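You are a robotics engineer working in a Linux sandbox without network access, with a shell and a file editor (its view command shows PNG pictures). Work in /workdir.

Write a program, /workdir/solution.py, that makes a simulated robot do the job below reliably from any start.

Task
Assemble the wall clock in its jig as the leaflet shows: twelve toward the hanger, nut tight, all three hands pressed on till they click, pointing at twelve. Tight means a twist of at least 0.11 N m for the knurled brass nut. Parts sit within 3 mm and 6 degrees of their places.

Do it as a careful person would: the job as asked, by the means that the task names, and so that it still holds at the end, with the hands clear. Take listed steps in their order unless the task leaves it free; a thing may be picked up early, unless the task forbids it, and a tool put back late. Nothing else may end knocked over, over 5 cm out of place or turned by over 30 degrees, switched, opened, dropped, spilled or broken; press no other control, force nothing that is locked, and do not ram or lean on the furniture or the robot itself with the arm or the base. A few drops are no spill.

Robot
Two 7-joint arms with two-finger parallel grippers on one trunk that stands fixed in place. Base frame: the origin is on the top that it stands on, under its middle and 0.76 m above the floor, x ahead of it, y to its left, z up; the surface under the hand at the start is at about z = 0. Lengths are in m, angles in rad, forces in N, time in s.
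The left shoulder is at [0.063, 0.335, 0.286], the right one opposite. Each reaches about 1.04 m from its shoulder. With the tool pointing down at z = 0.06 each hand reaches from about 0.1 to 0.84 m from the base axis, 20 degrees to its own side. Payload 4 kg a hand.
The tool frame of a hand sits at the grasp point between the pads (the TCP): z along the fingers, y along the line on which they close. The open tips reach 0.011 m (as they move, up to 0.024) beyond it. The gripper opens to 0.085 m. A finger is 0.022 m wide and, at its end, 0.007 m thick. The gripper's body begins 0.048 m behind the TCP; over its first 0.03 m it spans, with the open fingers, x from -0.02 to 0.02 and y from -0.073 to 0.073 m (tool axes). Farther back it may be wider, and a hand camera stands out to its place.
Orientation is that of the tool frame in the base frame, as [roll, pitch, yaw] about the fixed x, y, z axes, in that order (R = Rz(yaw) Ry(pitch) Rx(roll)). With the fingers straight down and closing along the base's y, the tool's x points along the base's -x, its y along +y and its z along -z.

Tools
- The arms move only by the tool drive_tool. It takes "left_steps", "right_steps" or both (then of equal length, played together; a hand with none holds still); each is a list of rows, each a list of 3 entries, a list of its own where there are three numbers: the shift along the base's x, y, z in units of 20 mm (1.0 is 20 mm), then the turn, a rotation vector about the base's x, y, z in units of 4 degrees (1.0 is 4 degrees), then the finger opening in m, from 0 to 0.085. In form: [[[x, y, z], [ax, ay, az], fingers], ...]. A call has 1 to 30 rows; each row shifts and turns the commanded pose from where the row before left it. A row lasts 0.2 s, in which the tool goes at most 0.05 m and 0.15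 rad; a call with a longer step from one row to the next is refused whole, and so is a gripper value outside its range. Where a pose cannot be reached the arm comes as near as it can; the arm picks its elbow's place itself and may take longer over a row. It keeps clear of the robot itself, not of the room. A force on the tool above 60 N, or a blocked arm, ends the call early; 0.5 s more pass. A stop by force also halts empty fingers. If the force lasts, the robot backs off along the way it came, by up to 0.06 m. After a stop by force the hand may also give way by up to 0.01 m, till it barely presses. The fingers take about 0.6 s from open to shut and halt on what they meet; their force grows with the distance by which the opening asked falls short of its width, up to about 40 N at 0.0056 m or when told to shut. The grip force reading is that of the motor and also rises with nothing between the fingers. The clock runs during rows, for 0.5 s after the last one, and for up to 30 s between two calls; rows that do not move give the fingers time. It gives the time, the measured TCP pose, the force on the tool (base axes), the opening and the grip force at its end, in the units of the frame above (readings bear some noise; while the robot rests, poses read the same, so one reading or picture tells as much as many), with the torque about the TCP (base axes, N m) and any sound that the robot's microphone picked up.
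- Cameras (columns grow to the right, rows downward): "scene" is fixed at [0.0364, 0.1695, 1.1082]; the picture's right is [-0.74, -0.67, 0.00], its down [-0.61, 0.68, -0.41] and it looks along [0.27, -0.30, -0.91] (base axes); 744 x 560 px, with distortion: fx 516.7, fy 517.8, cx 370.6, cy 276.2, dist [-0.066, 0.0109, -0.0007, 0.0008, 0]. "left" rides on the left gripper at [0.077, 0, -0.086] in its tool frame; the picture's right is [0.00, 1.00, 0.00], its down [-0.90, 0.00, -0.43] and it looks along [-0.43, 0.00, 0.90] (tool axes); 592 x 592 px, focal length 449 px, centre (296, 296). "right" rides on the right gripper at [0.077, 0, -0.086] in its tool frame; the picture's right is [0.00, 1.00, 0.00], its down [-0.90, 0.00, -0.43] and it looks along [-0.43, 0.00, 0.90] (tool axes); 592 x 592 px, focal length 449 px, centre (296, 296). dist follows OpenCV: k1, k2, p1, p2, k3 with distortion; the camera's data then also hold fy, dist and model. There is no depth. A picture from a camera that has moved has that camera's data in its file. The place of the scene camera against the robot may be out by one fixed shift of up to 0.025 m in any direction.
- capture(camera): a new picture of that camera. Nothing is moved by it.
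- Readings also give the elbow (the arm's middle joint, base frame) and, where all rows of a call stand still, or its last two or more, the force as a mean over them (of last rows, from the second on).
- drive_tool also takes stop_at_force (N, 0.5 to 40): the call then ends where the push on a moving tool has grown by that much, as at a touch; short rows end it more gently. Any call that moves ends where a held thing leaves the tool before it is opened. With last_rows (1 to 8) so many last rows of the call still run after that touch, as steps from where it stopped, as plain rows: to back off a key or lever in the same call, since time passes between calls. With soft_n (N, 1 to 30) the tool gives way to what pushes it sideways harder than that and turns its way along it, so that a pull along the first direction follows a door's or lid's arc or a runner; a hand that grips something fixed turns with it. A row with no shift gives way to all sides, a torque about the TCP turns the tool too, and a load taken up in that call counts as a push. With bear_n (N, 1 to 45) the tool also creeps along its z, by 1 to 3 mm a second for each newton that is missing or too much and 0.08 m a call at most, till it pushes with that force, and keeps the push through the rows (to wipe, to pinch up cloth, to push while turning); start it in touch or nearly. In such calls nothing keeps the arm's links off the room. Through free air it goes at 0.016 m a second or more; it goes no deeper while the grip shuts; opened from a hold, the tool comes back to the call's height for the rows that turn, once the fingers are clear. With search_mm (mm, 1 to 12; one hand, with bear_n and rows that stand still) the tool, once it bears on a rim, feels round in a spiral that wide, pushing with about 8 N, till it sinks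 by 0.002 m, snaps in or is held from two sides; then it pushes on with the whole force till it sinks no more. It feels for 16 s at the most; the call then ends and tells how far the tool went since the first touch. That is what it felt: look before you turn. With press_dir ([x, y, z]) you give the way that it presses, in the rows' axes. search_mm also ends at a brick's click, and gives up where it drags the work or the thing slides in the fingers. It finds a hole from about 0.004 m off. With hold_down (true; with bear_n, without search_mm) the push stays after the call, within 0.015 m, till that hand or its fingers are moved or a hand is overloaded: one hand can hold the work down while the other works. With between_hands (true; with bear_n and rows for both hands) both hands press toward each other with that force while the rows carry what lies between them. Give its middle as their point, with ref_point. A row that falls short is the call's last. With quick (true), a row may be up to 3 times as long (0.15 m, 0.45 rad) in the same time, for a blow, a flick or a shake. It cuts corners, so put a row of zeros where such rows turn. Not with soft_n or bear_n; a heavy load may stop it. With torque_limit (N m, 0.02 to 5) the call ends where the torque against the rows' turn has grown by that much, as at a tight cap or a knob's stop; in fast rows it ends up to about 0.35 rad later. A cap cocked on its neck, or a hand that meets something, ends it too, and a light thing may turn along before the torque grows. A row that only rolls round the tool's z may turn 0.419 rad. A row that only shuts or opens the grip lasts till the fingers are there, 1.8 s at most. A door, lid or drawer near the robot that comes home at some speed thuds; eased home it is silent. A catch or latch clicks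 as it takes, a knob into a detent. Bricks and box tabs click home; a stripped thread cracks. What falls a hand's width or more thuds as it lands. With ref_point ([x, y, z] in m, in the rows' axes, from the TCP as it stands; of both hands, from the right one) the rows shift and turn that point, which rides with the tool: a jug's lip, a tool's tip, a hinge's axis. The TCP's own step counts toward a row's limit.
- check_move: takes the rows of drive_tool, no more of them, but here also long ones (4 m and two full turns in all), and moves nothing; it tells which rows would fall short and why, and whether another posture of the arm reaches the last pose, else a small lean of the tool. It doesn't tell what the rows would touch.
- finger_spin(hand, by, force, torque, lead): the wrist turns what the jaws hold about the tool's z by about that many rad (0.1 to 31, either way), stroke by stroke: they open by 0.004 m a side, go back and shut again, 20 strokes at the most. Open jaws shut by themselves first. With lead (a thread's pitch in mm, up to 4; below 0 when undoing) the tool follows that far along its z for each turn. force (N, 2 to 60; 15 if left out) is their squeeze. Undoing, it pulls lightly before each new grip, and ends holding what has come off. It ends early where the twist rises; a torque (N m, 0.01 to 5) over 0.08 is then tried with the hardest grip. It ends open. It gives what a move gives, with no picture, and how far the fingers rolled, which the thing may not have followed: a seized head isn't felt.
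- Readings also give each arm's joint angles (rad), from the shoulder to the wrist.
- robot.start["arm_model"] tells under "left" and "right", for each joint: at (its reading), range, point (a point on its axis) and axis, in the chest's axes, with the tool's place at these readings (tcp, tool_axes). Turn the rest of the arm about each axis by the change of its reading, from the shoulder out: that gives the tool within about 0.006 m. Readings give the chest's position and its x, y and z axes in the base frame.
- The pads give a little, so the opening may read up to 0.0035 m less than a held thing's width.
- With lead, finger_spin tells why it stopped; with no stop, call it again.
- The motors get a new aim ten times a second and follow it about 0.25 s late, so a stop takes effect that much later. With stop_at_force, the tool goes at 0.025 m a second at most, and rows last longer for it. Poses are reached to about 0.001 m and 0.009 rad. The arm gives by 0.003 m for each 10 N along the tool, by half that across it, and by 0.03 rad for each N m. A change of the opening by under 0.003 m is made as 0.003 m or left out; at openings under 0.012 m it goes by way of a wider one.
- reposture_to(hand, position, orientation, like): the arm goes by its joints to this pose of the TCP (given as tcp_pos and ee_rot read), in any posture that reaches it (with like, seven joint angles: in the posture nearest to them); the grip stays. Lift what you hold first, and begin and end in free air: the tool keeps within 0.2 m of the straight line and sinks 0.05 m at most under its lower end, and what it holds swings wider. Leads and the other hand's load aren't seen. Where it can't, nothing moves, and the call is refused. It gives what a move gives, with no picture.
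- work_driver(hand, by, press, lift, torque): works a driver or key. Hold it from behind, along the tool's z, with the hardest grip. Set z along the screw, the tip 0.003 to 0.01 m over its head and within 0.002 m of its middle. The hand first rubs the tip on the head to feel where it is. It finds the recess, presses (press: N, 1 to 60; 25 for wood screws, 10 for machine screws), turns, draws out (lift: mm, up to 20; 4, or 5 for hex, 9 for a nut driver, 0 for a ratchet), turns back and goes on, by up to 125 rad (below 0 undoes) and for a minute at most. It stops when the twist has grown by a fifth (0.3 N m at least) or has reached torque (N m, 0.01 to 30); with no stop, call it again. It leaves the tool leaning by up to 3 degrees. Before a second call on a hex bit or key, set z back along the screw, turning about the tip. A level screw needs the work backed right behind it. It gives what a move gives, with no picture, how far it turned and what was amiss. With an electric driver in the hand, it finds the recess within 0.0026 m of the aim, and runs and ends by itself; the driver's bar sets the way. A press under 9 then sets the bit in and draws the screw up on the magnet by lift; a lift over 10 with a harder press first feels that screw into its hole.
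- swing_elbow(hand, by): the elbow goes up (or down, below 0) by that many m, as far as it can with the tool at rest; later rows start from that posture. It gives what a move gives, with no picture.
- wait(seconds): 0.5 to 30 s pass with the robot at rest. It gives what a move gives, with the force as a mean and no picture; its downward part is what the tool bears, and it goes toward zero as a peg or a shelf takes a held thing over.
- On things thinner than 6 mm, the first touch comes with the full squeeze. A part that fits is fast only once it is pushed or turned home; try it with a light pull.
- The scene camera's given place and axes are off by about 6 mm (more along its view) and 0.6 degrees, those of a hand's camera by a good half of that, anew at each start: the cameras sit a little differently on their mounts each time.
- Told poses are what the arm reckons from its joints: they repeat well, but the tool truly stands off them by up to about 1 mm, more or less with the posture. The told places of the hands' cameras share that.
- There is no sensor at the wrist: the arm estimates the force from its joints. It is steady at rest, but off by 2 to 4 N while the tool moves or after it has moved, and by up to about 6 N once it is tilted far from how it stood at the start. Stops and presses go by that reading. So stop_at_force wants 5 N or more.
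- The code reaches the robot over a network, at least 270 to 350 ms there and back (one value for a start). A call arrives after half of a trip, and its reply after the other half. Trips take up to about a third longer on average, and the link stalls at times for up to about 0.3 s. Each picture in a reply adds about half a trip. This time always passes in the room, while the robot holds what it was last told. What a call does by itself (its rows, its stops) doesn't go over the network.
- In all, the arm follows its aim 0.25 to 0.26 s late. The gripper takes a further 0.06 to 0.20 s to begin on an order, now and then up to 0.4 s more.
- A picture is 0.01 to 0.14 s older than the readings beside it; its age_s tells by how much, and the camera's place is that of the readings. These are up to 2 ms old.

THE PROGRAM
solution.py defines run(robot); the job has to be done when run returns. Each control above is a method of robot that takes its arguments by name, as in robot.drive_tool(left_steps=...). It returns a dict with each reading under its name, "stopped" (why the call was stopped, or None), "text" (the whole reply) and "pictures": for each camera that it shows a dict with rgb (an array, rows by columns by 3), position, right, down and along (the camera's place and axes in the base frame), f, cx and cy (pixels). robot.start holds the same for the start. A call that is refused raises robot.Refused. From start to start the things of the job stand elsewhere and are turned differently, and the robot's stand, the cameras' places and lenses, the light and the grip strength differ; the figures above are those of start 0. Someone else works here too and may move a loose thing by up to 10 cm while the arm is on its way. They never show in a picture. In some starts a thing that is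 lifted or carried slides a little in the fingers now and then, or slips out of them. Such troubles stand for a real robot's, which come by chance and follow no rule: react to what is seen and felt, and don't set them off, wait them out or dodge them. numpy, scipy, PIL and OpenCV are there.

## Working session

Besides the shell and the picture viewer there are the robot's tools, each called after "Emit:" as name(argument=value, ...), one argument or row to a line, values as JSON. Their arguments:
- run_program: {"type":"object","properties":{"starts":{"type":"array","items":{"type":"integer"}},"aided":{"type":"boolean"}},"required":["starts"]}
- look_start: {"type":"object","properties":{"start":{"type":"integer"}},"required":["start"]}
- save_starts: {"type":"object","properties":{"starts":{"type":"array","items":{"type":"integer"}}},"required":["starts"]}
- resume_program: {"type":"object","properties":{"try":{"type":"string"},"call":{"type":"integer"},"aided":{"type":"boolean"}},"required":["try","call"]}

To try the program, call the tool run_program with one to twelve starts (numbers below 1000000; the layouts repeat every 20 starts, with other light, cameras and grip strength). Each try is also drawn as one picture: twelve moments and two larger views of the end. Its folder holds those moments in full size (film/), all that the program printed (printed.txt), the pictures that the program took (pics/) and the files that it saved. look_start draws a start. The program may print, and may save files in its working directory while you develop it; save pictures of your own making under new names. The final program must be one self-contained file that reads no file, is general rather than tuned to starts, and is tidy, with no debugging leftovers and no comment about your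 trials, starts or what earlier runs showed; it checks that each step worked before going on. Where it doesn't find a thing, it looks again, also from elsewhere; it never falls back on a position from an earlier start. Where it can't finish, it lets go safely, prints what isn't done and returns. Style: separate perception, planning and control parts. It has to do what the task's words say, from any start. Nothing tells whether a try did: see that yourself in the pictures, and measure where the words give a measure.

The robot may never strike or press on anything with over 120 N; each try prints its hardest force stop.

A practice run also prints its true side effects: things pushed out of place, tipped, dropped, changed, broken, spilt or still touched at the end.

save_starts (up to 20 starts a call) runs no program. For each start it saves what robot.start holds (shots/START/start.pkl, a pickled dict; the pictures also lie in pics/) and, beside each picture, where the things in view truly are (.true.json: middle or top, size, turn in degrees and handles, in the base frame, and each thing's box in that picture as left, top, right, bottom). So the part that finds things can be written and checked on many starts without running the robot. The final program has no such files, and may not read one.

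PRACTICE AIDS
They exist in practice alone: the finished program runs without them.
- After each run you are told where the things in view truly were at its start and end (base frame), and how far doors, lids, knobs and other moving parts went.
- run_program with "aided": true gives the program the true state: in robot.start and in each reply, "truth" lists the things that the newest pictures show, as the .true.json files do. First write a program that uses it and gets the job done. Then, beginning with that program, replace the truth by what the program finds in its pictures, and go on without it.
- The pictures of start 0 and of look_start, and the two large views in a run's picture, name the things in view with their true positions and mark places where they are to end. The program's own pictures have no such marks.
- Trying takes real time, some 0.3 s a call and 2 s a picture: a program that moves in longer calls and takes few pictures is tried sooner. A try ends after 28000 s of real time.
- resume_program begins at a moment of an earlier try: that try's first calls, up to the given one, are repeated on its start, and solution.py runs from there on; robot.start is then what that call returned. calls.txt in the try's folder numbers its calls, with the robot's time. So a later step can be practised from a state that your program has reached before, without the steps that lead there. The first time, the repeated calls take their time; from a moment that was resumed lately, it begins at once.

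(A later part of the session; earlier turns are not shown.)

```bash
cd /workdir; cat src/d_planning.py
```

```text
# ======================================================================================
# Planning: where to look from, how to grip, which way to go
# ======================================================================================

HEADING_RANGE = (-25 * DEGREE, 215 * DEGREE)    # what the wrist reaches with the elbow at ease
DIAL_LEAD = 2.5 * DEGREE                        # the dial creeps back by about this as the nut is screwed on
CORNER_HOLD = np.array([8.5, 20 * DEGREE])      # offset and pitch that grip with the pads' corners, in a tight spot
FIRM_RADIUS = 24.0                              # further from the shaft, the dial tips when it is pressed on
THIN_HOLD = np.array([9.5, 13 * DEGREE])        # the same for a thin ring that lies flat: level pads ride over it


def tool_pose(place, bearing, lean=(0.0, 0.0)):
    """The tool pointing down, turned by a bearing, then leant about the base's x and y."""
    return shift(*place) @ turn(*lean) @ turn(z=bearing) @ DOWN


def lean_of(axis):
    """The turn about x and y that brings the vertical onto an axis."""
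    return unit(np.cross(UP, axis))[:2] * np.arccos(np.clip(axis[2], -1, 1))


def bearing_and_lean(tool):
    lean = lean_of(-tool[:3, 2])
    middle = np.mean(HEADING_RANGE)
    return middle + wrapped(heading(turn(*-lean) @ tool @ DOWN) - middle), lean


def within_reach(tool):
    wrist = apply(tool, WRIST)
    return (HEADING_RANGE[0] <= bearing_and_lean(tool)[0] <= HEADING_RANGE[1]
            and WRIST_REACH[0] < np.linalg.norm(wrist - SHOULDER) < WRIST_REACH[1]
            and np.linalg.norm((wrist - OTHER_SHOULDER)[:2]) > 135)


def drawn_within_reach(tool):
    """The tool moved toward the shoulder, at its height, till the arm needn't stretch for it."""
    while np.linalg.norm(apply(tool, WRIST) - SHOULDER) > WRIST_REACH[1]:
        tool = shift(*5 * unit(SHOULDER - tool[:3, 3])[:2]) @ tool
    return tool


class Scene:
    """Where things are believed to be. A part that is held or lost has no pose."""

    def __init__(self, movement):
        self.board = movement
        self.movement = movement
        self.poses = {}
        self.last_seen = {}
        self.fastened = set()   # the nut once it is tight, and the hands that have clicked

    def lose(self, part, place):
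        self.poses.pop(part, None)
        self.last_seen[part] = np.array(place)

    def seat(self, part):
        """Where a part is to be put; the hands point midway between the hanger and the dial's twelve."""
        creep_to_come = 0.0 if NUT in self.fastened else 0.4 if self.mounted(NUT) else 1.0
        angle = self.skew(DIAL) / 2 if part.kind == "hand" else DIAL_LEAD * creep_to_come
        return self.movement @ shift(z=part.seat) @ turn(z=angle)

    def move_all(self, change):
        self.board, self.movement = change @ self.board, change @ self.movement
        self.poses = {part: change @ pose for part, pose in self.poses.items()}

    def intrusion(self, tool):
        """The shift that keeps the hand and the wrist off the furniture beyond the board and off the trunk."""
        hull = apply(tool, HAND_HULL)
        x, y, _ = apply(inverse(self.board), hull).T
        beyond = (x - np.where(y < -270, 140, 175)).max()
        return shift(x=-beyond if beyond > 0 else max(0.0, 80 - hull[:, 0].min()))

    def has_room_for(self, tool):
        return within_reach(tool) and self.intrusion(tool)[0, 3] == 0

    def on_shaft(self, pose):
        x, y, z = apply(inverse(self.movement), pose[:3, 3])
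        return np.hypot(x, y) < 2.5 and z < SHAFT_TOP and tilt(pose) < 25 * DEGREE

    def off_centre(self, pose):
        return np.linalg.norm((pose - self.movement)[:2, 3])

    def on_dial(self, pose):
        return self.mounted(DIAL) and self.off_centre(pose) < 75 and (pose - self.movement)[2, 3] > DIAL.seat

    def mounted(self, part):
        return part in self.poses and self.on_shaft(self.poses[part])

    def rise(self, part):
        """How far a part is above its seat."""
        return (self.poses[part] - self.movement)[2, 3] - part.seat

    def skew(self, part):
        """How far a part is turned from the hanger."""
        return wrapped(heading(self.poses[part]) - heading(self.movement))

    def twist(self, part):
        """How far a part is turned from its seat."""
        return 0.0 if part.kind == "ring" else wrapped(heading(self.poses[part]) - heading(self.seat(part)))

    def stack_height(self):
        """How far up the shaft is covered, over the board."""
        return max([GASKET.seat] + [part.seat + self.rise(part) + (5 if part is DIAL else part.height)
                                    for part in PARTS if self.mounted(part)])

    def relief(self, without=None):
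        return Relief(self, without)


class Relief:
    """A map of how high things stand on and round the board."""
    HALF = np.array([260, 460])

    def __init__(self, scene, without):
        self.to_board = inverse(scene.board)
        self.widened = {}
        self.heights = np.full(2 * self.HALF + 1, -BOARD_TOP, np.float32)
        x, y = np.indices(self.heights.shape) - self.HALF[:, None, None]
        blocks = [((0, 0), BOARD_HALF, 0), ((0, 0), (37, 37), 14), ((0, 0), (28, 28), 17), ((40, 0), (15, 9), 17)]
        posts = [((0, 0), 4, 36), ((0, 0), 2.6, 42), ((0, 0), 1.8, SHAFT_TOP)]
        for part in PARTS:
            posts += [(part.peg[:2], part.foot, part.peg[2]), (part.peg[:2], 2.5 if part.kind == "hand" else 4, 19)]
            if part.kind == "hand":
                blocks.append(((part.peg[0] + 25, part.peg[1]), (3, 8), 18.5))
        areas = [((abs(x - a) <= dx) & (abs(y - b) <= dy), top) for (a, b), (dx, dy), top in blocks]
        areas += [(np.hypot(x - a, y - b) <= radius, top) for (a, b), radius, top in posts]
        for area, top in areas:
            self.heights[area] = np.maximum(self.heights[area], top)
        for part, pose in scene.poses.items():
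            if part is not without:
                cells, tops = self.cells(apply(pose, part.shape.skin))
                np.maximum.at(self.heights, cells, tops)

    def cells(self, points):
        local = apply(self.to_board, points)
        return tuple(np.clip(np.rint(local[:, :2]).astype(int) + self.HALF, 0, 2 * self.HALF).T), local[:, 2]

    def overlap(self, points, margin):
        """How far the points have to rise to clear all that lies within a margin beside them."""
        if margin not in self.widened:
            disc = cv2.getStructuringElement(cv2.MORPH_ELLIPSE, (2 * margin + 1,) * 2)
            self.widened[margin] = cv2.dilate(self.heights, disc)
        cells, heights = self.cells(points)
        return float((self.widened[margin][cells] - heights).max())

    def floor(self, place):
        return place[2] + self.overlap(np.array([place]), 0)

    def sinkage(self, part, pose):
        """How deep a part at a pose would lie in what is under it; below zero it would float."""
        skin = part.shape.skin
        return self.overlap(apply(pose, skin[np.hypot(*skin[:, :2].T) > 6]), 0)


def viewpoint(camera, target, height, bearing, slant):
    """The upright tool pose whose camera sees a target from a height, so far off the vertical."""
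    tool = tool_pose((0, 0, 0), bearing)
    eye = target + apply(turn(z=bearing), (-height * np.tan(slant), 0, height))
    return shift(*(eye - apply(tool, camera.mount[:3, 3]))) @ tool


def search_areas(scene, part, spot, bearing):
    """The squares round a spot in which to look for a part: middles, at its likely height, and half widths."""
    relief, areas = scene.relief(without=part), []
    for x, y in [(0, 0)] if part is DIAL else itertools.product((-45, 45), (-90, 0, 90)):
        centre = apply(turn(z=bearing), (x, y, 0)) + spot
        centre[2] = BOARD_TOP + 10 if relief.floor(centre) > BOARD_TOP - 1 else 10
        areas.append((centre, 110 if part is DIAL else 50))
    if part is not DIAL and DIAL in scene.poses and np.linalg.norm(scene.poses[DIAL][:3, 3] - spot) < 170:
        areas.append((apply(scene.poses[DIAL], (0, 0, 8)), 70))
    return areas


def plan_route(start, goal, points, relief, margin, via=(), low=False):
    """Tool poses, a short step apart, that take the given points over everything on the way.

    A low route stays just over what is under it, so that nothing carried can fall far.
    """
    states = [np.r_[tool[:3, 3], np.hstack(bearing_and_lean(tool))] for tool in (start, goal)]
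    corners = np.array([states[0][:2], *via, states[1][:2]])
    along = np.r_[0, np.cumsum(np.linalg.norm(np.diff(corners, axis=0), axis=1) + 1e-6)]
    spacing = 1.7 * margin
    change = states[1] - states[0]
    count = int(np.ceil(max(along[-1] / spacing, np.linalg.norm(change[3:]) / 0.12, 1)))
    path = []
    for share in np.linspace(0, 1, count + 1):
        state = states[0] + share * change
        place = [np.interp(share * along[-1], along, corners[:, k]) for k in (0, 1)]
        path.append(tool_pose((*place, state[2]), state[3], state[4:]))
    straight = np.array([pose[2, 3] for pose in path])
    heights = straight + [relief.overlap(apply(pose, points), margin) + min(margin, 11) for pose in path]
    heights = np.maximum(heights, np.r_[straight[0], straight[1:-1] * (not low), straight[-1]])
    apart = np.abs(np.subtract.outer(range(count + 1), range(count + 1)))
    heights = (heights - spacing * np.maximum(apart - 1, 0)).max(1)
    return [shift(z=z - pose[2, 3]) @ pose for pose, z in zip(path, heights)] + [goal]


def lane(scene, part, place):
    """Corners that lead a part from the pegs to the jig along the free strip between the pegs."""
    y = apply(inverse(scene.board), place)[1]
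    if part is DIAL or y > -125:
        return []
    x = -22 if part.kind == "hand" else 20
    return list(apply(scene.board, [(x, y + 8, 0), (x, -112, 0)])[:, :2])


def turning_path(scene, tool, angle):
    """Tool poses that turn what the tool holds about the shaft."""
    angles = np.linspace(0, angle, int(abs(angle) / (2 * DEGREE)) + 2)[1:]
    return [scene.movement @ turn(z=a) @ inverse(scene.movement) @ tool for a in angles]


def nut_grip(scene, angle):
    """The tool round the nut, so far up and wound back that it turns it by an angle clear of the washer."""
    descent = max(min(angle / (2 * np.pi) * THREAD_PITCH, scene.rise(NUT)), 0)
    rise = NUT.bite + 1.5 + finger_reach(NUT.width) + descent
    return tool_pose(apply(scene.seat(NUT), (0, 0, rise)), (180 if angle > 0 else 20) * DEGREE)


def mounting_pose(scene, part, held):
    """The tool pose that puts a held part on its seat, or None if that grip doesn't allow it.

    A ring may be turned in any way, and so may the dial if need be: it is straightened later.
    A ring that has begun to roll over between the pads would flip at the first touch.
    """
    seat = scene.seat(part)
    tool = seat @ inverse(held)
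    bearing, lean = bearing_and_lean(tool)
    askew = np.linalg.norm(lean) > (15 if part.kind == "hand" else 33) * DEGREE
    insecure = {"hand": abs(held[0, 3]) > 11, "dial": False, "ring": abs(held[1, 2]) > np.sin(9 * DEGREE)}[part.kind]
    if askew or insecure:
        return None
    turned = [seat @ turn(z=way * DEGREE - bearing) @ inverse(held) for way in range(0, 181, 30)]
    tools = {"hand": [tool], "dial": [tool, *turned], "ring": turned}[part.kind]
    return next(filter(scene.has_room_for, tools), None)


@dataclass
class Grasp:
    tool: np.ndarray
    width: float            # of what lies between the pads
    spare: float            # how far the tool may stay higher and still grip
    cost: float
    site: np.ndarray        # the point of the part that comes between the pads
    by_faces: bool = False
    by_touch: bool = False  # the fingertips are to slide on what the part lies on
    opening: float = FULL_OPENING


def rim_grasps(part, pose):
    """Grips across the dial's rim."""
    pitches = np.array([0, -15, 15, -30, 30]) * DEGREE
    for angle, flip, pitch in itertools.product(np.arange(0, 360, 15) * DEGREE, (0, np.pi), pitches):
        rim = pose @ turn(z=angle) @ shift(0, -RIM_RADIUS, part.bite + 11 * abs(pitch))
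        tool = rim @ turn(z=flip) @ turn(y=pitch) @ DOWN @ shift(z=-finger_reach(part.width))
        cost = 2 * abs(wrapped(angle + flip)) + flip + 0.1 * (rim[2, 3] < pose[2, 3]) + 20 * abs(pitch)
        yield Grasp(tool, part.width, 3.0, cost, apply(turn(z=angle), (0, -RIM_RADIUS, 9)))


def pinch_grasps(part, pose):
    """Grips on a ring or a hand: across its wall or its blade or, where it stands on edge, by its faces."""
    axis, blade = pose[:3, 2] * np.sign(pose[2, 2]), pose[:3, 0]
    leans = [np.zeros(2)]
    if 8 * DEGREE < np.arccos(min(axis[2], 1)) < 50 * DEGREE:
        leans.append(unit(lean_of(axis)) * min(np.linalg.norm(lean_of(axis)), 30 * DEGREE))
    first, thin = heading(pose) if part.kind == "hand" else 0.0, part.height < 4
    sites = [(0, part.width)] + [(17, 5), (27, 5)] * (part.kind == "hand")
    for lean, k, (x, width) in itertools.product(leans, range(36), sites):
        frame = tool_pose((0, 0, 0), first + k * 10 * DEGREE, lean)
        across = abs(frame[:3, 1] @ axis)
        by_faces = across > np.cos(35 * DEGREE)
        crossed = part.kind == "hand" and abs(frame[:3, 1] @ blade) > np.sin(12 * DEGREE)
        if crossed or not (by_faces or across < np.sin(18 * DEGREE)):
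            continue
        site = np.array([x, 0, 5 if x else part.height / 2])
        holds = [(offset, 0.0) for offset in (0, 3.5, -3.5, 7, -7)]
        if by_faces:
            width, depth, spare = (2 if x else part.height), 1.0, 0.25 * width
        elif x:
            depth, spare = 3.0, 2.0
        else:
            depth, spare = part.height / 2 - part.bite, part.height - part.bite - 3
            holds += [side * (THIN_HOLD if thin else CORNER_HOLD) for side in (-1, 1)]
        for offset, pitch in holds:
            tool = (shift(*apply(pose, site)) @ frame @ shift(z=depth) @ turn(y=pitch)
                    @ shift(offset, 0, -finger_reach(width)))
            cost = (0.5 * abs(bearing_and_lean(frame)[0]) + 0.25 * abs(offset) + 10 * across * (not by_faces)
                    + 4 * np.linalg.norm(lean) + 0.2 * x)
            if pitch and thin:
                yield Grasp(tool, width, spare + 3.4, cost, site, by_touch=True)
            else:
                yield Grasp(tool, width, spare, cost + 10 * abs(pitch), site, by_faces)


def gripped(grasp, pose):
    """The part's pose in the tool's frame once the pads have squared and centred it."""
    held = inverse(grasp.tool) @ pose
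    site, axis = apply(held, grasp.site), held[:3, 2]
    squared = np.sign(axis[1]) * np.eye(3)[1] if grasp.by_faces else unit(axis * (1, 0, 1))
    held = turn(*unit(np.cross(axis, squared)) * np.arccos(min(axis @ squared, 1))) @ held
    return shift(*(site * (1, 0, 1) - apply(held, grasp.site))) @ held


def plan_grasp(scene, part, pose, failed=()):
    """The best grip that clears everything round a part and differs from those that failed."""
    relief = scene.relief(without=part)
    options = [g for g in (rim_grasps if part is DIAL else pinch_grasps)(part, pose) if scene.has_room_for(g.tool)]
    for grasp in options:
        held = gripped(grasp, pose)
        if mounting_pose(scene, part, held) is None:
            grasp.cost += 4 if plan_handover(part, held) else 8
        if grasp.by_touch and scene.on_dial(pose):  # the dial tips: both fingers are to be as far from its middle
            grasp.cost += 20 * abs(grasp.tool[:2, 1] @ unit((pose - scene.movement)[:2, 3]))
        for other in failed:
            difference = np.linalg.norm(step_between(other, grasp.tool) * (1, 1, 0, 15, 15, 15))
            grasp.cost += 3 * (difference < 3) + (abs(other[:3, 1] @ grasp.tool[:3, 1]) > np.cos(5 * DEGREE))
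    best = None
    for grasp in sorted(options, key=lambda g: g.cost):
        if best and best.cost <= grasp.cost:
            break
        for gap, margin, cost in [(7, 3, 0), (4, 2, 1), (2.5, 1, 3), (2, 0, 7)]:
            opening = max(grasp.width + 2 * gap, 13.0)
            sweep = (opening - grasp.width) / 2 - margin
            points = apply(grasp.tool @ shift(z=finger_reach(grasp.width) - finger_reach(opening)),
                           gripper_points(opening, sweep))
            rise = max(0.0, relief.overlap(points, margin) + 0.2)
            cost += grasp.cost + 0.5 * rise
            if rise <= grasp.spare and (best is None or cost < best.cost):
                best = replace(grasp, tool=shift(z=rise) @ grasp.tool, spare=grasp.spare - rise,
                               cost=cost, opening=opening)
    return best


def drag_ways(relief, part, pose):
    """The shifts that slide a part over what it lies on, those that leave most room round it first."""
    body, ways = apply(pose, part.shape.skin[::3]), []
    body[:, 2] += np.clip(relief.overlap(body, 0), 0, 3)
    hub = apply(pose, (0, 0, part.height / 2))
    for direction in at_height(circle(1)[:-1:3], 0):
        allowed = max(relief.overlap(body, 0), 0)
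        for length in range(3, 52, 3):
            climb, end = relief.overlap(body + length * direction, 0), hub + length * direction
            if climb > allowed + 1 or relief.floor(end) < min(relief.floor(hub), hub[2]) - 25:
                break
            allowed = min(allowed, max(climb, 0))
            if length % 12 == 0 and climb <= 1:
                low = np.array([(*end[:2], relief.floor(end) + 2)])
                room = sum(relief.overlap(low, margin) < 0 for margin in range(8, 33, 4))
                ways.append((0.03 * length - room, length * direction))
    return [way for _, way in sorted(ways, key=lambda entry: entry[0])]


def plan_drag(scene, part, pose):
    """Where the shut fingers are to press on a part, and the shift that drags it into the open; or None."""
    relief, whole = scene.relief(without=part), scene.relief()
    fingers, presses = gripper_points(0), []
    sites = apply(pose, part.shape.core[::max(1, len(part.shape.core) // 12)])
    for site, bearing, offset in itertools.product(sites, np.arange(0, 180, 30) * DEGREE, (0, -8, 8)):
        tool = tool_pose(site, bearing) @ shift(offset, 0, -finger_reach(0))
        tool = shift(z=whole.overlap(apply(tool, fingers), 0)) @ tool
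        clearance = -relief.overlap(apply(tool, fingers), 2)
        if clearance > 0.9 and scene.has_room_for(tool):
            presses.append((0.05 * np.linalg.norm((tool - pose)[:2, 3]) - min(clearance, 4), tool))
    presses.sort(key=lambda entry: entry[0])
    ways = drag_ways(relief, part, pose)
    if part is WASHER and scene.on_dial(pose):
        ways.sort(key=lambda way: scene.off_centre(shift(*way) @ pose))
    for way in ways:
        for _, tool in presses:
            if all(relief.overlap(apply(tool, fingers) + share * way, 2) < -0.5 for share in np.linspace(0.1, 1, 10)):
                return tool, way
    return None


def plan_reseating(scene, dial):
    """The pose of the shut fingers that holds a tipped dial level, on its high side and near the nut; or None."""
    relief, high_side = scene.relief(without=DIAL), np.arctan2(-dial[1, 2], -dial[0, 2])
    for angle, flip in itertools.product(high_side + np.array([0, 30, -30, 60, -60, 90]) * DEGREE, (0, np.pi)):
        place = scene.seat(DIAL)[:3, 3] + apply(turn(z=angle), (FIRM_RADIUS, 0, 5 + finger_reach(0)))
        tool = tool_pose(place, angle + flip)
        if scene.has_room_for(tool) and relief.overlap(apply(tool, gripper_points(0)), 1) < 0:
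            return tool
    return None


def plan_set_down(scene, part, held, tool, opening):
    """The tool pose that lays a held part on a free spot, so that it settles flat and straight."""
    def awkwardness(frame):
        lying = frame @ held
        askew = 0 if part.kind == "ring" else abs(wrapped(heading(lying) - heading(scene.board)))
        slope = {"ring": min(tilt(lying), np.pi - tilt(lying)), "dial": tilt(lying),
                 "hand": abs(np.arcsin(np.clip(lying[2, 0], -1, 1)))}[part.kind]
        bearing, lean = bearing_and_lean(frame)
        roomy = scene.has_room_for(shift(*apply(scene.board, (0, -100, 30))) @ frame)
        return 4 * max(slope - 35 * DEGREE, 0) + askew + 0.2 * abs(bearing) + np.linalg.norm(lean) + 100 * (not roomy)

    leans = np.r_[[(0, 0)], circle(15 * DEGREE)[:-1:4], circle(30 * DEGREE)[:-1:4]]
    bearings = np.arange(-20, 211, 10) * DEGREE
    frame = min((tool_pose((0, 0, 0), b, lean) for b in bearings for lean in leans), key=awkwardness)
    load = apply(frame @ held, part.shape.skin[::5])
    points = np.r_[apply(frame, gripper_points(opening)), load]
    relief = scene.relief()

    def resting(spot):
        place = apply(scene.board, (*spot, 0)) - load.mean(0) * (1, 1, 0)
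        return shift(*place) @ shift(z=relief.overlap(points + place, 2)) @ frame

    def unfitness(pose):
        crowding = sum(relief.overlap(points + pose[:3, 3], margin) > 1 for margin in (8, 14, 20))
        fall = abs(pose[2, 3] + load[:, 2].min() - BOARD_TOP)
        return 10 * fall + 100 * crowding + 0.2 * np.linalg.norm(pose[:2, 3] - tool[:2, 3])

    poses = map(resting, itertools.product(range(-50, 51, 5), range(-260, 261, 10)))
    return min(filter(scene.has_room_for, poses), key=unfitness, default=None)


@dataclass
class Handover:
    """How a clock hand is turned over: the helper takes its blade, rolls it, and gives it back."""
    offer: np.ndarray       # the working tool as it offers the hand
    helping: np.ndarray     # the helping tool on the blade, at the middle of its wrist's range
    rolls: tuple            # of that tool about its z, before and after
    upright: np.ndarray     # the hand's pose after that
    retake: np.ndarray      # the working tool as it takes the hub again


def plan_handover(part, held):
    """For a clock hand that is held rolled over, by its hub, with the blade away from the camera; else None."""
    angle = np.arctan2(-held[2, 1], -held[2, 2])
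    if part.kind != "hand" or held[0, 0] > -np.cos(15 * DEGREE) or abs(held[0, 3]) > 11 or abs(angle) < 40 * DEGREE:
        return None
    blade = shift(318, 25, 135) @ turn(z=-100 * DEGREE) @ turn(y=-45 * DEGREE)
    helping = blade @ shift(19 + max(held[0, 3], 0) + finger_reach(0)) @ turn(y=-np.pi / 2) @ turn(z=np.pi)
    if angle > 150 * DEGREE:    # rolling so far the other way swings the helper's elbow toward the wall
        angle -= 2 * np.pi
    last = np.copysign(np.pi / 2, angle)
    offered, upright = (blade @ turn(x=roll) @ shift(z=-BLADE_HEIGHT) for roll in (angle, 0))
    retake = upright @ shift(z=finger_reach(part.width) - 4) @ DOWN
    return Handover(offered @ inverse(held), helping, (last - angle, last), upright, retake)
```

```bash
cd /workdir; for s in 856 857; do echo == $s; tail -n 42 runs/045_start$s/dbg.txt | head -n 26 | cut -c1-200; done
```

```text
== 856
[750 c242 p67]  inspect second hand [270.4 189.5  66.4] t[ -8. -15.] h31.1 0.22  TRUE [270.1 188.5] z64 h33 t18
[800 c247 p68]   home left
[823 c251 p69]   home left
[854 c261 p74]  inspect second hand [269.9 189.5  67.2] t[ -6. -17.] h31.2 0.21  TRUE [270.1 188.5] z64 h33 t18
[884 c266 p75]   home left
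[905 c272 p77]   home left
[919 c276 p78]   home left
[946 c282 p80]   home left
[972 c288 p82]   home left
[986 c291 p83]   !! drive_tool None ["left hand out of reach, approached as far as the arm can: row 12 (row 12: the arm would meet the robot's body; short by 0.007 m and 0.0 rad)"] [0.1848, 0.2907, 0.
[995 c294 p84]   home left
[1013 c300 p87]  grasp second hand (array([292.1, 201.7,  99. ]), array([41.1,  0. , -0. ]), 'cost 14.9 open 19 spare 1.8', array([27,  0,  5]), np.False_)
[1024 c302 p88]  confirm second hand 4 [270.5 189.4  66.3] t[ -9. -14.] h31.1 0.43  TRUE [270.1 188.5] z64 h33 t18
[1033 c308 p89] RESULT second hand 1 t 313 dial  TRUE [255. 130.] z60 h-1 t0
[1041 c312 p90] DROP second hand r 63  TRUE [263.6  70.1] z65 h146 t0
[1066 c321 p94]  inspect second hand [263.4  68.3  68.9] t[-22.   9.] h143.5 0.30  TRUE [263.6  70.1] z65 h146 t0
[1066 c321 p94]  grasp second hand (array([244.1,  83.4,  89.2]), array([133.5,   0. ,  -0. ]), 'cost 23.7 open 13 spare 0.6', array([17,  0,  5]), np.False_)
[1086 c323 p95]  confirm second hand 4 [263.7  68.2  67.8] t[-18.   6.] h143.9 0.46  TRUE [263.6  70.1] z65 h146 t0
[1093 c328 p96]  held second hand [ 0.8  3.1 -0.3] [ -5.6 -16.1   5. ]  TRUE [260.4  66.2] z79 h133 t2
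[1097 c332 p98]  held second hand [1.8 2.7 0.6] [3.2 3.6 0.3]  TRUE [259.4  42.2] z89 h133 t2
[1099 c333 p98] RESULT second hand 1 t 59 dial  TRUE [254. 130.] z60 h-1 t0
[1106 c337 p99] DROP second hand r 54  TRUE [218.8 171.3] z65 h60 t8
[1119 c342 p100]   home left
[1140 c350 p104]  inspect second hand [218.1 169.1  66.7] t[14. 26.] h55.6 0.30  TRUE [218.8 171.3] z65 h60 t8
[1140 c350 p104]  grasp second hand None
[1140 c350 p104]  drag None
== 857
[840 c268 p78] RESULT second hand 4 t 254 dial  TRUE [254. 131.] z60 h1 t0
[849 c272 p79] DROP second hand r 66  TRUE [223.9 185.3] z37 h104 t40
[859 c274 p79]   home left
[882 c282 p83]  inspect second hand [223.2 190.5  78.2] t[-14.  39.] h103.6 0.51  TRUE [223.9 185.3] z37 h104 t40
[882 c282 p83]  grasp second hand (array([222.7, 192.2, 104.2]), array([103.6,  19.4,   4.7]), 'cost 14.9 open 28 spare 1.6', array([0., 0., 3.]), np.False_)
[904 c284 p84]  confirm second hand 4 [223.  190.5  77.7] t[-11.  39.] h103.6 0.52  TRUE [223.9 185.3] z37 h104 t40
[908 c286 p84]   feel 5 short 1.1 F [-2.0, -1.9, 0.6]
[912 c290 p85] RESULT second hand 1 t 63 dial  TRUE [254. 131.] z60 h0 t0
[920 c294 p86] DROP second hand r 52  TRUE [309.6  83.8] z61 h159 t12
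[948 c302 p90]  inspect second hand [310.5  85.   75.2] t[-10.   8.] h160.5 0.59  TRUE [309.6  83.8] z61 h159 t12
[948 c302 p90]  grasp second hand (array([310. ,  85.4, 100.5]), array([-19.5,   0. ,  -0. ]), 'cost 0.8 open 28 spare 1.6', array([0., 0., 3.]), np.False_)
[969 c304 p91]  confirm second hand 4 [310.6  85.1  73.3] t[-10.   6.] h160.6 0.48  TRUE [309.6  83.8] z61 h159 t12
[978 c310 p92] RESULT second hand 1 t 58 dial  TRUE [255. 131.] z60 h0 t0
[985 c314 p93] DROP second hand r 69  TRUE [303.9 166.9] z61 h-102 t4
[1011 c323 p97]  inspect second hand [304.8 168.6  68.1] t[-15. -26.] h-98.5 0.30  TRUE [303.9 166.9] z61 h-102 t4
[1011 c323 p97]  grasp second hand None
[1011 c323 p97]  drag None
[1011 c323 p97] >> it lies where the fingers can't get at it
[1049 c334 p100]   home left
[1071 c342 p104]  inspect second hand [304.4 168.7  68.8] t[-15. -29.] h-98.0 0.39  TRUE [303.9 166.9] z61 h-102 t4
[1071 c342 p104]  grasp second hand None
[1071 c342 p104]  drag None
[1071 c342 p104] >> it lies where the fingers can't get at it
[1124 c360 p111]  inspect second hand [304.6 168.4  69.2] t[-14. -28.] h-98.4 0.30  TRUE [303.9 166.9] z61 h-102 t4
[1124 c360 p111]  grasp second hand None
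[1124 c360 p111]  drag None
```

```bash
cd /workdir; for s in 858 860; do echo == $s; grep -n "" runs/045_start$s/dbg.txt | tail -n 38 | head -n 24 | cut -c1-200; done; echo; echo == 850; tail -n 22 runs/045_start850/dbg.txt | cut -c1-180; echo == 852; tail -n 16 runs/045_start852/dbg.txt | cut -c1-200
```

```text
== 858
59:[908 c297 p85]  inspect hour hand [272.   92.7  66.4] t[-4.  6.] h-32.1 0.47  TRUE [271.2  94.3] z65 h-32 t7
60:[908 c297 p85]  grasp hour hand (array([271.8,  93. ,  92.2]), array([-22.1,   0. ,  -0. ]), 'cost 1.1 open 28 spare 1.1', array([0., 0., 3.]), np.False_)
61:[928 c299 p86]  confirm hour hand 4 [272.1  92.7  65.7] t[-4.  6.] h-32.1 0.48  TRUE [271.2  94.3] z65 h-32 t7
62:[938 c305 p87] RESULT hour hand 4 t 319 dial  TRUE [255. 130.] z60 h-1 t0
63:[948 c309 p88] DROP hour hand r 57  TRUE [280.  182.9] z65 h156 t8
64:[976 c318 p92]  inspect hour hand [279.8 181.8  66.8] t[ 2. -7.] h156.4 0.33  TRUE [280.  182.9] z65 h156 t8
65:[976 c318 p92]  grasp hour hand None
66:[976 c318 p92]  drag (array([276.5, 178.2,  97.3]), 60, array([-33.3, -13.8,   0. ]))
67:[997 c320 p92]   feel 5 short 1.0 F [-1.0, -0.8, 1.2]
68:[1006 c323 p92]   home left
69:[1006 c323 p92] >> it had to be drawn into the open
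70:[1044 c340 p99]  inspect hour hand [279.8 181.7  66.9] t[ 2. -8.] h156.2 0.35  TRUE [280.  182.9] z64 h156 t9
71:[1044 c340 p99]  grasp hour hand None
72:[1044 c340 p99]  drag (array([277.9, 178.8,  97.4]), 60, array([-33.3, -13.8,   0. ]))
73:[1074 c345 p99]   home left
74:[1074 c345 p99] >> it had to be drawn into the open
75:[1111 c362 p106]  inspect hour hand [277.1 180.3  66.1] t[-5.  2.] h159.6 0.36  TRUE [276.4 182. ] z61 h160 t6
76:[1111 c362 p106]  grasp hour hand None
77:[1111 c362 p106]  drag (array([274.5, 177.9,  96.4]), 60, array([ 13.8, -33.3,   0. ]))
78:[1138 c367 p106]   home left
79:[1138 c367 p106] >> it had to be drawn into the open
80:[1176 c384 p113]  inspect hour hand [277.2 180.2  66.1] t[-6.  1.] h159.9 0.34  TRUE [276.4 182. ] z61 h160 t6
81:[1176 c384 p113]  grasp hour hand None
82:[1176 c384 p113]  drag (array([274.5, 177.9,  96.4]), 60, array([ 13.8, -33.3,   0. ]))
== 860
57:[907 c286 p73]  confirm minute hand 4 [348.1 102.2  70.6] t[179. 179.] h134.1 0.56  TRUE [347.5 100.9] z65 h134 t180
58:[916 c292 p74] RESULT minute hand 2 t 145 dial  TRUE [304.  80.] z60 h1 t0
59:[922 c296 p75] DROP minute hand r 68  TRUE [255.6  98.1] z65 h85 t8
60:[948 c305 p79]  inspect minute hand [256.5 100.3  65.7] t[-1. -7.] h84.8 0.57  TRUE [255.6  98.1] z65 h85 t8
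61:[948 c305 p79]  grasp minute hand None
62:[948 c305 p79]  drag (array([259.7, 100.4,  96.2]), 0, array([11.1, -4.6,  0. ]))
63:[979 c310 p79]   home left
64:[979 c310 p79] >> it had to be drawn into the open
65:[1019 c327 p86]  inspect minute hand [259.3 100.1  65.7] t[ 0. -7.] h82.5 0.58  TRUE [258.6  98.2] z65 h83 t7
66:[1019 c327 p86]  grasp minute hand (array([259.6,  92.7,  91.4]), array([92.5,  0. , -0. ]), 'cost 9.8 open 18 spare 1.1', array([0., 0., 3.]), np.False_)
67:[1040 c329 p87]  confirm minute hand 4 [259.2 100.1  65.1] t[ 1. -7.] h82.5 0.60  TRUE [258.6  98.2] z65 h83 t7
68:[1049 c335 p88] RESULT minute hand 2 t 127 dial  TRUE [305.  80.] z60 h1 t0
69:[1055 c339 p89] DROP minute hand r 53  TRUE [309.7 132.9] z65 h152 t9
70:[1083 c348 p93]  inspect minute hand [309.6 135.3  66.1] t[ 6. -7.] h152.9 0.59  TRUE [309.7 132.9] z65 h152 t9
71:[1083 c348 p93]  grasp minute hand (array([286.4, 146.8,  98. ]), array([-17.1,   0. ,  -0. ]), 'cost 15.4 open 19 spare 0.0', array([27,  0,  5]), np.False_)
72:[1103 c350 p94]  confirm minute hand 4 [309.6 135.3  65.6] t[ 6. -8.] h152.9 0.58  TRUE [309.7 132.9] z65 h152 t9
73:[1109 c353 p94] >> the fingers missed it
74:[1128 c364 p98]  grasp minute hand None
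75:[1128 c364 p98]  drag (array([306.5, 135.6,  96.9]), 60, array([ -4.6, -11.1,   0. ]))
76:[1142 c369 p98]   home left
77:[1142 c369 p98] >> it had to be drawn into the open
78:[1179 c386 p105]  inspect minute hand [306.  135.3  66. ] t[ 7. -4.] h165.0 0.60  TRUE [305.9 133.3] z65 h164 t8
79:[1179 c386 p105]  grasp minute hand None
80:[1179 c386 p105]  drag (array([303. , 133.9,  97.6]), 0, array([-17., -17.,   0.]))

== 850
[904 c292 p83]  grasp hour hand (array([329.2,  46.2,  91.4]), array([34.8,  0. , -0. ]), 'cost 1.8 open 22 spare 1.0', array([0., 0., 3.]), np.False_)
[926 c294 p84]  confirm hour hand 4 [329.1  45.9  64.7] t[4. 4.] h45.0 0.48  TRUE [329.6  44.6] z61 h45 t6
[935 c300 p85] RESULT hour hand 3 t 210 dial  TRUE [305.  80.] z60 h0 t0
[941 c304 p86] DROP hour hand r 69  TRUE [387.3 130.2] z40 h-101 t180
[966 c313 p90]  inspect hour hand [302.9 140.   61.8] t[28. -2.] h10.4 0.16  TRUE [387.3 130.2] z40 h-101 t180
[995 c319 p93]  inspect hour hand [386.6 131.6  44.9] t[-178. -180.] h-100.3 0.34  TRUE [387.3 130.2] z40 h-101 t180
[995 c319 p93]  grasp hour hand (array([389. , 138.2,  64.2]), array([69.7,  0. , -0. ]), 'cost 11.6 open 22 spare 1.6', array([0., 0., 3.]), np.False_)
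[1017 c321 p94]  confirm hour hand 4 [386.7 131.6  45. ] t[-179. -180.] h-100.7 0.48  TRUE [387.3 130.2] z40 h-101 t180
[1025 c326 p95]  held hour hand [-0.1 -0.2  0. ] [ 0.2 -2.5  3.4]  TRUE [387.2 130. ] z68 h-104 t167
[1027 c327 p95] RESULT hour hand 1 t 86 dial  TRUE [302.  80.] z53 h0 t8
[1033 c331 p96] DROP hour hand r 65  TRUE [361.5  69.6] z38 h-2 t84
[1057 c340 p100]  inspect hour hand [305.1 138.9  66.4] t[-160.  175.] h6.3 0.16  TRUE [361.5  69.6] z38 h-2 t84
[1120 c355 p107]  inspect hour hand [352.5 127.9  47.8] t[52. 58.] h153.5 0.14  TRUE [361.5  69.6] z38 h-2 t84
[1147 c361 p110]  inspect hour hand [301.9 139.5  61.3] t[33. -3.] h14.4 0.14  TRUE [361.5  69.6] z38 h-2 t84
[1204 c374 p115]   home left
[1224 c380 p117]   home left
[1268 c390 p121]   home left
[1282 c393 p122]   !! drive_tool None ["left hand out of reach, approached as far as the arm can: row 21 (row 21: the arm would meet the robot's body; short by 0.009 m and 0.0 rad)
[1282 c394 p123] >> Stopped: the hour hand was not found
[1293 c397 p123]   home left
[1295 c398 p123] >> Not fitted: gasket, dial, washer, nut, hour hand, minute hand, second hand
[1295 c398 p123] end cpu 387
== 852
[773 c248 p69]  grasp minute hand (array([304.9,  31.5, 103.1]), array([64.4,  0. , -0. ]), 'cost 4.6 open 20 spare 3.5', array([0., 0., 3.]), np.True_)
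[796 c250 p70]  confirm minute hand 4 [302.   32.2  80.4] t[ 79. -53.] h74.5 0.39  TRUE [291.9  39.5] z66 h44 t79
[803 c255 p71]  held minute hand [0.4 0.8 0.3] [-1.5 10.  -0.1]  TRUE [330.4  33. ] z76 h121 t92
[805 c256 p71] RESULT minute hand 1 t 60 dial  TRUE [255.  80.] z60 h-1 t0
[812 c260 p72] DROP minute hand r 69  TRUE [117.2  98.2] z-3 h-17 t90
[839 c269 p76]  inspect minute hand [150.5 117.2   7.4] t[ 89. -88.] h-109.2 0.22  TRUE [117.2  98.2] z-3 h-17 t90
[873 c273 p77]   home left
[934 c287 p84]  inspect minute hand [150.2 117.    6.6] t[ 89. -86.] h-108.4 0.35  TRUE [117.2  98.2] z-3 h-17 t90
[934 c287 p84]  grasp minute hand None
[934 c287 p84]  drag (array([140.3,  96.2,  31.8]), 150, array([-22.2,   9.2,   0. ]))
[961 c289 p84]   feel 5 short 3.6 F [-0.8, -0.3, 2.1]
[965 c291 p84]   !! drive_tool None ['left hand out of reach, approached as far as the arm can: row 1 (row 1: joint 4 at its end (1 is at the shoulder); short by 0.029 m and 0.0 rad)'] [0.1159, 0.1046
[965 c291 p84] >> Stopped: it found no way there; nothing moved
[982 c295 p84]   home left
[983 c296 p84] >> Not fitted: gasket, dial, washer, nut, hour hand, minute hand, second hand
[983 c296 p84] end cpu 271
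```

```bash
cd /workdir; cat src/b_things.py; cat dev/tail.py
```

```text
# ======================================================================================
# The things: shapes of the parts, the board and the gripper
# ======================================================================================

def circle(radius, start=0.0, end=2 * np.pi):
    angles = np.linspace(start, end, 49)
    return radius * np.c_[np.cos(angles), np.sin(angles)]


def rectangle(half_x, half_y):
    return np.array([(1, -1), (1, 1), (-1, 1), (-1, -1), (1, -1)]) * (half_x, half_y)


def mirrored(half):
    """An anticlockwise outline, from the (x, half width) pairs of one side."""
    half = np.array(half, float)
    return np.r_[half * (1, -1), half[::-1]]


def inside(outline, spacing):
    """A grid of the points within an outline."""
    low, high = outline.min(0), outline.max(0)
    grid = itertools.product(*[np.arange(a, b + 1e-6, spacing) for a, b in zip(low, high)])
    contour = outline.astype(np.float32)
    return np.array([p for p in grid if cv2.pointPolygonTest(contour, p, False) >= 0])


def at_height(points, z):
    return np.c_[points, np.full(len(points), float(z))]


class Shape:
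    """A rigid thing as the edges that show in a picture, and points that show its colour."""

    def __init__(self, colour=None, spacing=1.0):
        self.colour = colour
        self.spacing = spacing
        self.edges = np.zeros((0, 13))      # point, run, normals of its two faces, convex or not
        self.rings = np.zeros((0, 4))       # radius, height, radial and axial part of the normal
        self.core = np.zeros((0, 3))        # points within the thing
        self.skin = np.zeros((0, 3))        # points that cover it densely
        self.underside = None               # a mark that shows only when it lies upside down

    def edge(self, outline, z, facing=1, wall=0, convex=True):
        """Add an edge round a flat face; its wall looks outward (1), inward (-1) or isn't there."""
        along = np.r_[0, np.cumsum(np.linalg.norm(np.diff(outline, axis=0), axis=1))]
        marks = np.linspace(0, along[-1], int(np.ceil(along[-1] / self.spacing)) + 1)
        line = at_height(np.c_[np.interp(marks, along, outline[:, 0]),
                               np.interp(marks, along, outline[:, 1])], z)
        runs = np.diff(line, axis=0)
        faces = np.tile(facing * UP, (len(runs), 1))
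        walls = wall * unit(np.cross(runs, UP)) if wall else faces
        rows = np.c_[line[:-1] + runs / 2, runs, faces, walls, np.full(len(runs), convex)]
        self.edges = np.r_[self.edges, rows]
        return self

    def plate(self, outline, low, high):
        self.edge(outline, high, 1, 1).edge(outline, low, -1, 1)
        cover = inside(outline, 0.7)
        self.skin = np.r_[self.skin, at_height(cover, low), at_height(cover, high)]
        return self

    def round(self, profile):
        """Add a smooth surface round the z axis, from (radius, height) pairs going up."""
        profile = np.array(profile, float)
        runs = np.diff(profile, axis=0)
        self.rings = np.r_[self.rings, np.c_[profile[:-1] + runs / 2, runs[:, 1], -runs[:, 0]]]
        return self

    def tube(self, radius, low, high):
        return self.round([(radius, z) for z in np.linspace(low, high, int(high - low) + 1)])

    def hole(self, radius, low, high):
        wall = -1 if high - low < radius else 0
        return self.edge(circle(radius), high, 1, wall).edge(circle(radius), low, -1, wall)

    def coloured(self, points):
        self.core = np.r_[self.core, points]
        return self

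    def contour(self, eye):
        """The edges seen from a point in the shape's frame: points, runs, how clearly they show."""
        sight = eye - self.edges[:, :3]
        seen = sum(((self.edges[:, k:k + 3] * sight).sum(1) > 0).astype(int) for k in (6, 9))
        crease = (self.edges[:, 6:9] != self.edges[:, 9:12]).any(1)
        clearness = np.where(seen == 2, np.where(crease, 0.3, 1.0), seen * self.edges[:, 12])
        parts = [np.c_[self.edges[:, :6], clearness][clearness > 0]]
        radius, z, outward, upward = self.rings.T
        cosine = (radius * outward - (eye[2] - z) * upward) / (np.hypot(*eye[:2]) * outward + 1e-9)
        for side in (-1, 1):
            angle = np.arctan2(eye[1], eye[0]) + side * np.arccos(np.clip(cosine, -1, 1))
            c, s = np.cos(angle), np.sin(angle)
            points = np.c_[radius * c, radius * s, z]
            rays = unit(eye - points)
            across = unit(np.cross(np.c_[outward * c, outward * s, upward], rays))
            length = np.abs((np.c_[-upward * c, -upward * s, outward] * across).sum(1))
            runs = across * np.maximum(length, 0.1)[:, None]
            parts.append(np.c_[points, runs, np.ones(len(z))][np.abs(cosine) < 1])
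        rows = np.concatenate(parts)
        return rows[:, :3], rows[:, 3:6], rows[:, 6]


def ring_shape(colour, radius, low, high):
    shape = Shape(colour).plate(circle(radius), low, high).tube(radius, low, high)
    shape.skin[shape.skin[:, 2] == low, 2] = 0
    return shape.hole(4.3, low, high).coloured(at_height(circle(radius / 2 + 2.15), (low + high) / 2))


def hand_shape(colour, blade, bore, domed=False):
    """A hand along x: a blade on a hub whose bore is countersunk below, and open or domed over above."""
    shape = Shape(colour).plate(mirrored(blade), 4.5, 5.8)
    shape.edge(circle(7), 0, -1, 1).edge(circle(bore + 1.3), 0, -1).edge(circle(bore), 1.3, -1)
    shape.underside = Shape(colour, 0.5).edge(circle(bore + 1.3), 0, -1)
    shape.coloured(at_height(circle(4.8)[::3], 3)).coloured([(x, 0, 5) for x in np.arange(8, blade[-1][0] - 6, 1.5)])
    cover = inside(circle(7), 0.7)
    shape.skin = np.r_[shape.skin, at_height(cover, 0), at_height(cover, 6)]
    if domed:
        dome = [(7 * np.cos(a), 4.5 + 3.8 * np.sin(a)) for a in np.linspace(0, 1.4, 30)]
        return shape.tube(7, 0, 4.5).round(dome)
    gap = np.arcsin(blade[0][1] / 7)
    return shape.edge(circle(7, gap, 2 * np.pi - gap), 6, 1, 1).tube(7, 0, 6).edge(circle(bore), 6)


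def dial_shape():
    """The dial's rim and hole; its twelve lies along x. The print is learnt from pictures."""
    shape = Shape("ivory").edge(circle(4.3), 5)
    shape.spacing = 2.5
    shape.edge(circle(75), 12.2, 1, 1).edge(circle(75), 0, -1, 1)
    shape.edge(circle(69.9), 12.2, 1, -1).edge(circle(69.9), 5, 1, -1, convex=False)
    cover = inside(circle(75), 0.7)
    shape.skin = np.r_[np.c_[cover, np.where(np.hypot(*cover.T) > 69.5, 14, 5)], at_height(cover[::7], 0)]
    return shape.coloured(at_height(np.r_[circle(30), circle(48), circle(66)], 5))


def twelve_mark_shape():
    """The black triangle under the dial's twelve."""
    outline = np.array([(34.9, -6.3), (46.8, 0), (34.9, 6.3), (34.9, -6.3)])
    return Shape("grey").edge(outline, 5).coloured(at_height(circle(2) + (39, 0), 5))


def board_shape():
    return Shape(spacing=6).edge(rectangle(*BOARD_HALF), 0, 1, 1)


def shaft_shape(above=0.0):
    """The stepped shaft as far as it stands free; heights count from the top of the board."""
    shape = Shape(spacing=0.6)
    for radius, low, high in [(4, 17, 33), (2.55, 36, 41), (1.7, 42, 47), (0.95, 48, 51)]:
        if high > above + 1:
            shape.tube(radius, max(low, above), high).edge(circle(radius), max(low, above), 1, 1, convex=False)
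    return shape


def movement_shape(body):
    """The movement's shaft on the z axis and its hanger along x, with or without its body."""
    shape = shaft_shape()
    shape.colour, shape.spacing = "grey", 1.5
    if body:
        shape.edge(rectangle(28, 28), 14)
    end = circle(9, -np.pi / 2, np.pi / 2) + (45.7, 0)
    shape.edge(np.r_[[(25.5, -9)], end, [(25.5, 9), (25.5, -9)]], 17)
    shape.edge(circle(3.25) + (45.8, 0), 17)
    return shape.coloured(at_height(np.r_[circle(15), circle(22)], 17))


@dataclass(eq=False)
class Part:
    """A loose part. Its origin is the middle of its hole, on its underside."""
    name: str
    kind: str
    shape: Shape
    width: float            # across, where it is gripped
    height: float           # of the wall that is gripped
    bite: float             # the fingertips' best height over its underside
    peg: tuple              # where it waits, in the board's frame
    foot: float             # radius of that peg's foot
    seat: float             # height of its underside over the board once it is on the shaft
    slack: float            # it is on the shaft when it gets within this of its seat

    def middle(self, pose):
        return apply(pose, self.shape.core).mean(0)

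    def turned_over(self, pose):
        return pose @ shift(z=self.height) @ turn(x=np.pi)


HOUR_BLADE = [(6, 3.5), (23.5, 3.1), (28.8, 7.5), (42, 0)]
MINUTE_BLADE = [(6.5, 2.8), (36, 2.2), (43.8, 5.2), (63, 0)]
SECOND_BLADE = [(6.7, 2.1), (64, 1.1)]
RIM_RADIUS = 71.4           # from the dial's middle to that of two flat pads across its rim
BLADE_HEIGHT = 5.15         # of a blade's middle over the underside of its hub

GASKET = Part("gasket", "ring", ring_shape("grey", 16, 0, 3), 32, 3, -2, (52, -135, 12), 9.5, 17, 8)
DIAL = Part("dial", "dial", dial_shape(), 6, 14, 6, (0, 200, 10), 31, 20, 6)
WASHER = Part("washer", "ring", ring_shape("grey", 11.1, 0.5, 1.5), 22, 2, -2.5, (52, -200, 12), 7, 25, 8)
NUT = Part("nut", "ring", ring_shape("yellow", 10, 0, 8), 20, 8, 2, (52, -262, 10), 7, 27, 12)
HOUR = Part("hour hand", "hand", hand_shape("grey", HOUR_BLADE, 2.8), 14, 6, 1.4, (-62, -135, 14), 5, 36, 5)
MINUTE = Part("minute hand", "hand", hand_shape("yellow", MINUTE_BLADE, 1.8), 14, 6, 1.4, (-62, -199, 14), 5, 42, 5)
SECOND = Part("second hand", "hand", hand_shape("red", SECOND_BLADE, 1.1, domed=True),
              14, 6, 1.4, (-62, -262, 14), 5, 48, 2.7)
PARTS = [GASKET, DIAL, WASHER, NUT, HOUR, MINUTE, SECOND]

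BOARD_TOP = 40.0
BOARD_HALF = (90, 300)
SHAFT_TOP = 52.0
THREAD_PITCH = 1.0

FULL_OPENING = 85.0
SHOULDER = np.array([63.0, 335.0, 286.0])
OTHER_SHOULDER = SHOULDER * (1, -1, 1)
WRIST = np.array([0.0, 0.0, -310.0])    # in the tool's frame
WRIST_REACH = (255.0, 725.0)            # from the shoulder, with the elbow folded and stretched
DOWN = np.diag([-1.0, 1.0, -1.0, 1.0])
CAMERA_MOUNT = shift(77, 0, -86.4) @ turn(y=-25.48 * DEGREE) @ turn(z=np.pi / 2)
HAND_HULL = np.array([*itertools.product((-20, 20), (-73, 73), [-60]),      # the gripper's body
                      *itertools.product([105], (-45, 45), (-70, -110)),    # the camera
                      *at_height(circle(50)[::4], -150), *at_height(circle(55)[::4], -340)])


def finger_reach(opening):
    """How far the fingertips stand beyond the tool's origin; they swing forward as they close."""
    return np.sqrt(57.5 ** 2 - (opening / 2 - 5.5) ** 2) - 33.6


def gripper_points(opening, sweep=0.0):
    """Points on the gripper's underside, with the room that each finger sweeps as it closes."""
    pad = itertools.product(np.linspace(-11, 11, 12), np.linspace(-sweep, 7, 6), [0])
    sides = itertools.product((-11, 11), (0, 7), range(3, 40, 4))
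    rib = [(x, min(7 + 2.6 * rise, 12.5 + 0.5 * rise), rise + 1.5)
           for x in (-8, -4, 0, 4, 8) for rise in (1, *range(2, 41, 3))]
    links = itertools.product(range(-20, 21, 10), range(0, 41, 8), [42])
    x, out, rise = np.array([*pad, *sides, *rib, *links]).T
    finger = np.c_[x, out + opening / 2, finger_reach(opening) - rise]
    camera = list(itertools.product((55, 100), (-45, 0, 45), [-70]))
    return np.r_[finger, finger * (1, -1, 1), camera]




# ---------------------------------------------------------------- development logging
import pickle, time, traceback
np.set_printoptions(precision=1, suppress=True, linewidth=250)
_TN={'gasket':'rubber gasket','dial':'berry clock dial','washer':'steel washer','nut':'knurled brass nut','hour hand':'hour hand','minute hand':'minute hand','second hand':'second hand'}
_HUB={'hour hand':17.5,'minute hand':28,'second hand':28.5}
_LIMIT=[1700,700]; _LOG=[]; _TRUTH={}; _CTX={'clock':0,'pics':0}
def _show(p): return '%s t%s h%.1f'%(p[:3,3],np.degrees(np.arctan2(p[:2,2],p[2,2])).round(),np.degrees(heading(p)))
import builtins; _DBG=open('dbg.txt','w')
def _say(*a): builtins.print('[%d c%d p%d]'%(_CTX['clock'],len(_LOG),_CTX['pics']),*a,file=_DBG,flush=True)
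def print(*a,**k): _say('>>',*a); builtins.print(*a,**k) if 'again' not in str(a) and 'OK' not in str(a) else None
class _Spy:
    def __init__(s,r): s._r=r; s.start=r.start; s.Refused=r.Refused
    def __getattr__(s,n):
        def f(**kw):
            if _CTX['clock']>_LIMIT[0] or time.process_time()>_LIMIT[1]: raise RuntimeError('out of time')
            r=getattr(s._r,n)(**kw); keep={k:v for k,v in r.items() if k!='pictures'}
            keep['pictures']={k:dict(v,rgb=cv2.imencode('.png',v['rgb'])[1]) for k,v in (r.get('pictures') or {}).items()}
            _CTX['pics']+=len(keep['pictures']); _CTX['clock']=r.get('clock',_CTX['clock']); _LOG.append((n,kw,keep))
            for t in r.get('truth') or []: _TRUTH[t['name']]=t
            if n=='reposture_to' and len(_LOG)>2: _say('  home',kw['hand'])
            if n!='capture':
                ex=[l for l in r['text'].split('\n') if not l.startswith(('left_','right_','chest','clock','left joints','right joints','stopped','head pan'))]
                if n=='finger_spin' and not r['stopped'] and kw['by']>12: pass
                elif ex or (r['stopped'] and 'as much as was asked' not in r['stopped']): _say('  !!',n,r['stopped'],ex,r['left_tcp_pos'],r['left_width'],np.round(r['left_joint angles'],1) if n=='finger_spin' else '')
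            return r
        return f
def _wrap(owner,name,fn):
    old=getattr(owner,name) if owner is not None else globals()[name]
    def new(*a,**k):
        r=old(*a,**k)
        try: fn(r,*a,**k)
        except Exception: traceback.print_exc()
        return r
    setattr(owner,name,new) if owner is not None else globals().__setitem__(name,new)
def _tr(part):
    t=_TRUTH.get(_TN[part.name])
    if not t or 'foot_top_z' not in t: return ''
    a=np.radians(t['yaw']+90); a+=np.pi*(t['tilt']>90); c=np.array(t['centre'][:2])*1000-_HUB.get(part.name,0)*np.array([np.cos(a),np.sin(a)])
    return ' TRUE %s z%.0f h%.0f t%s'%(c,t['foot_top_z'][0]*1000,np.degrees(wrapped(a)),t['tilt'])
```

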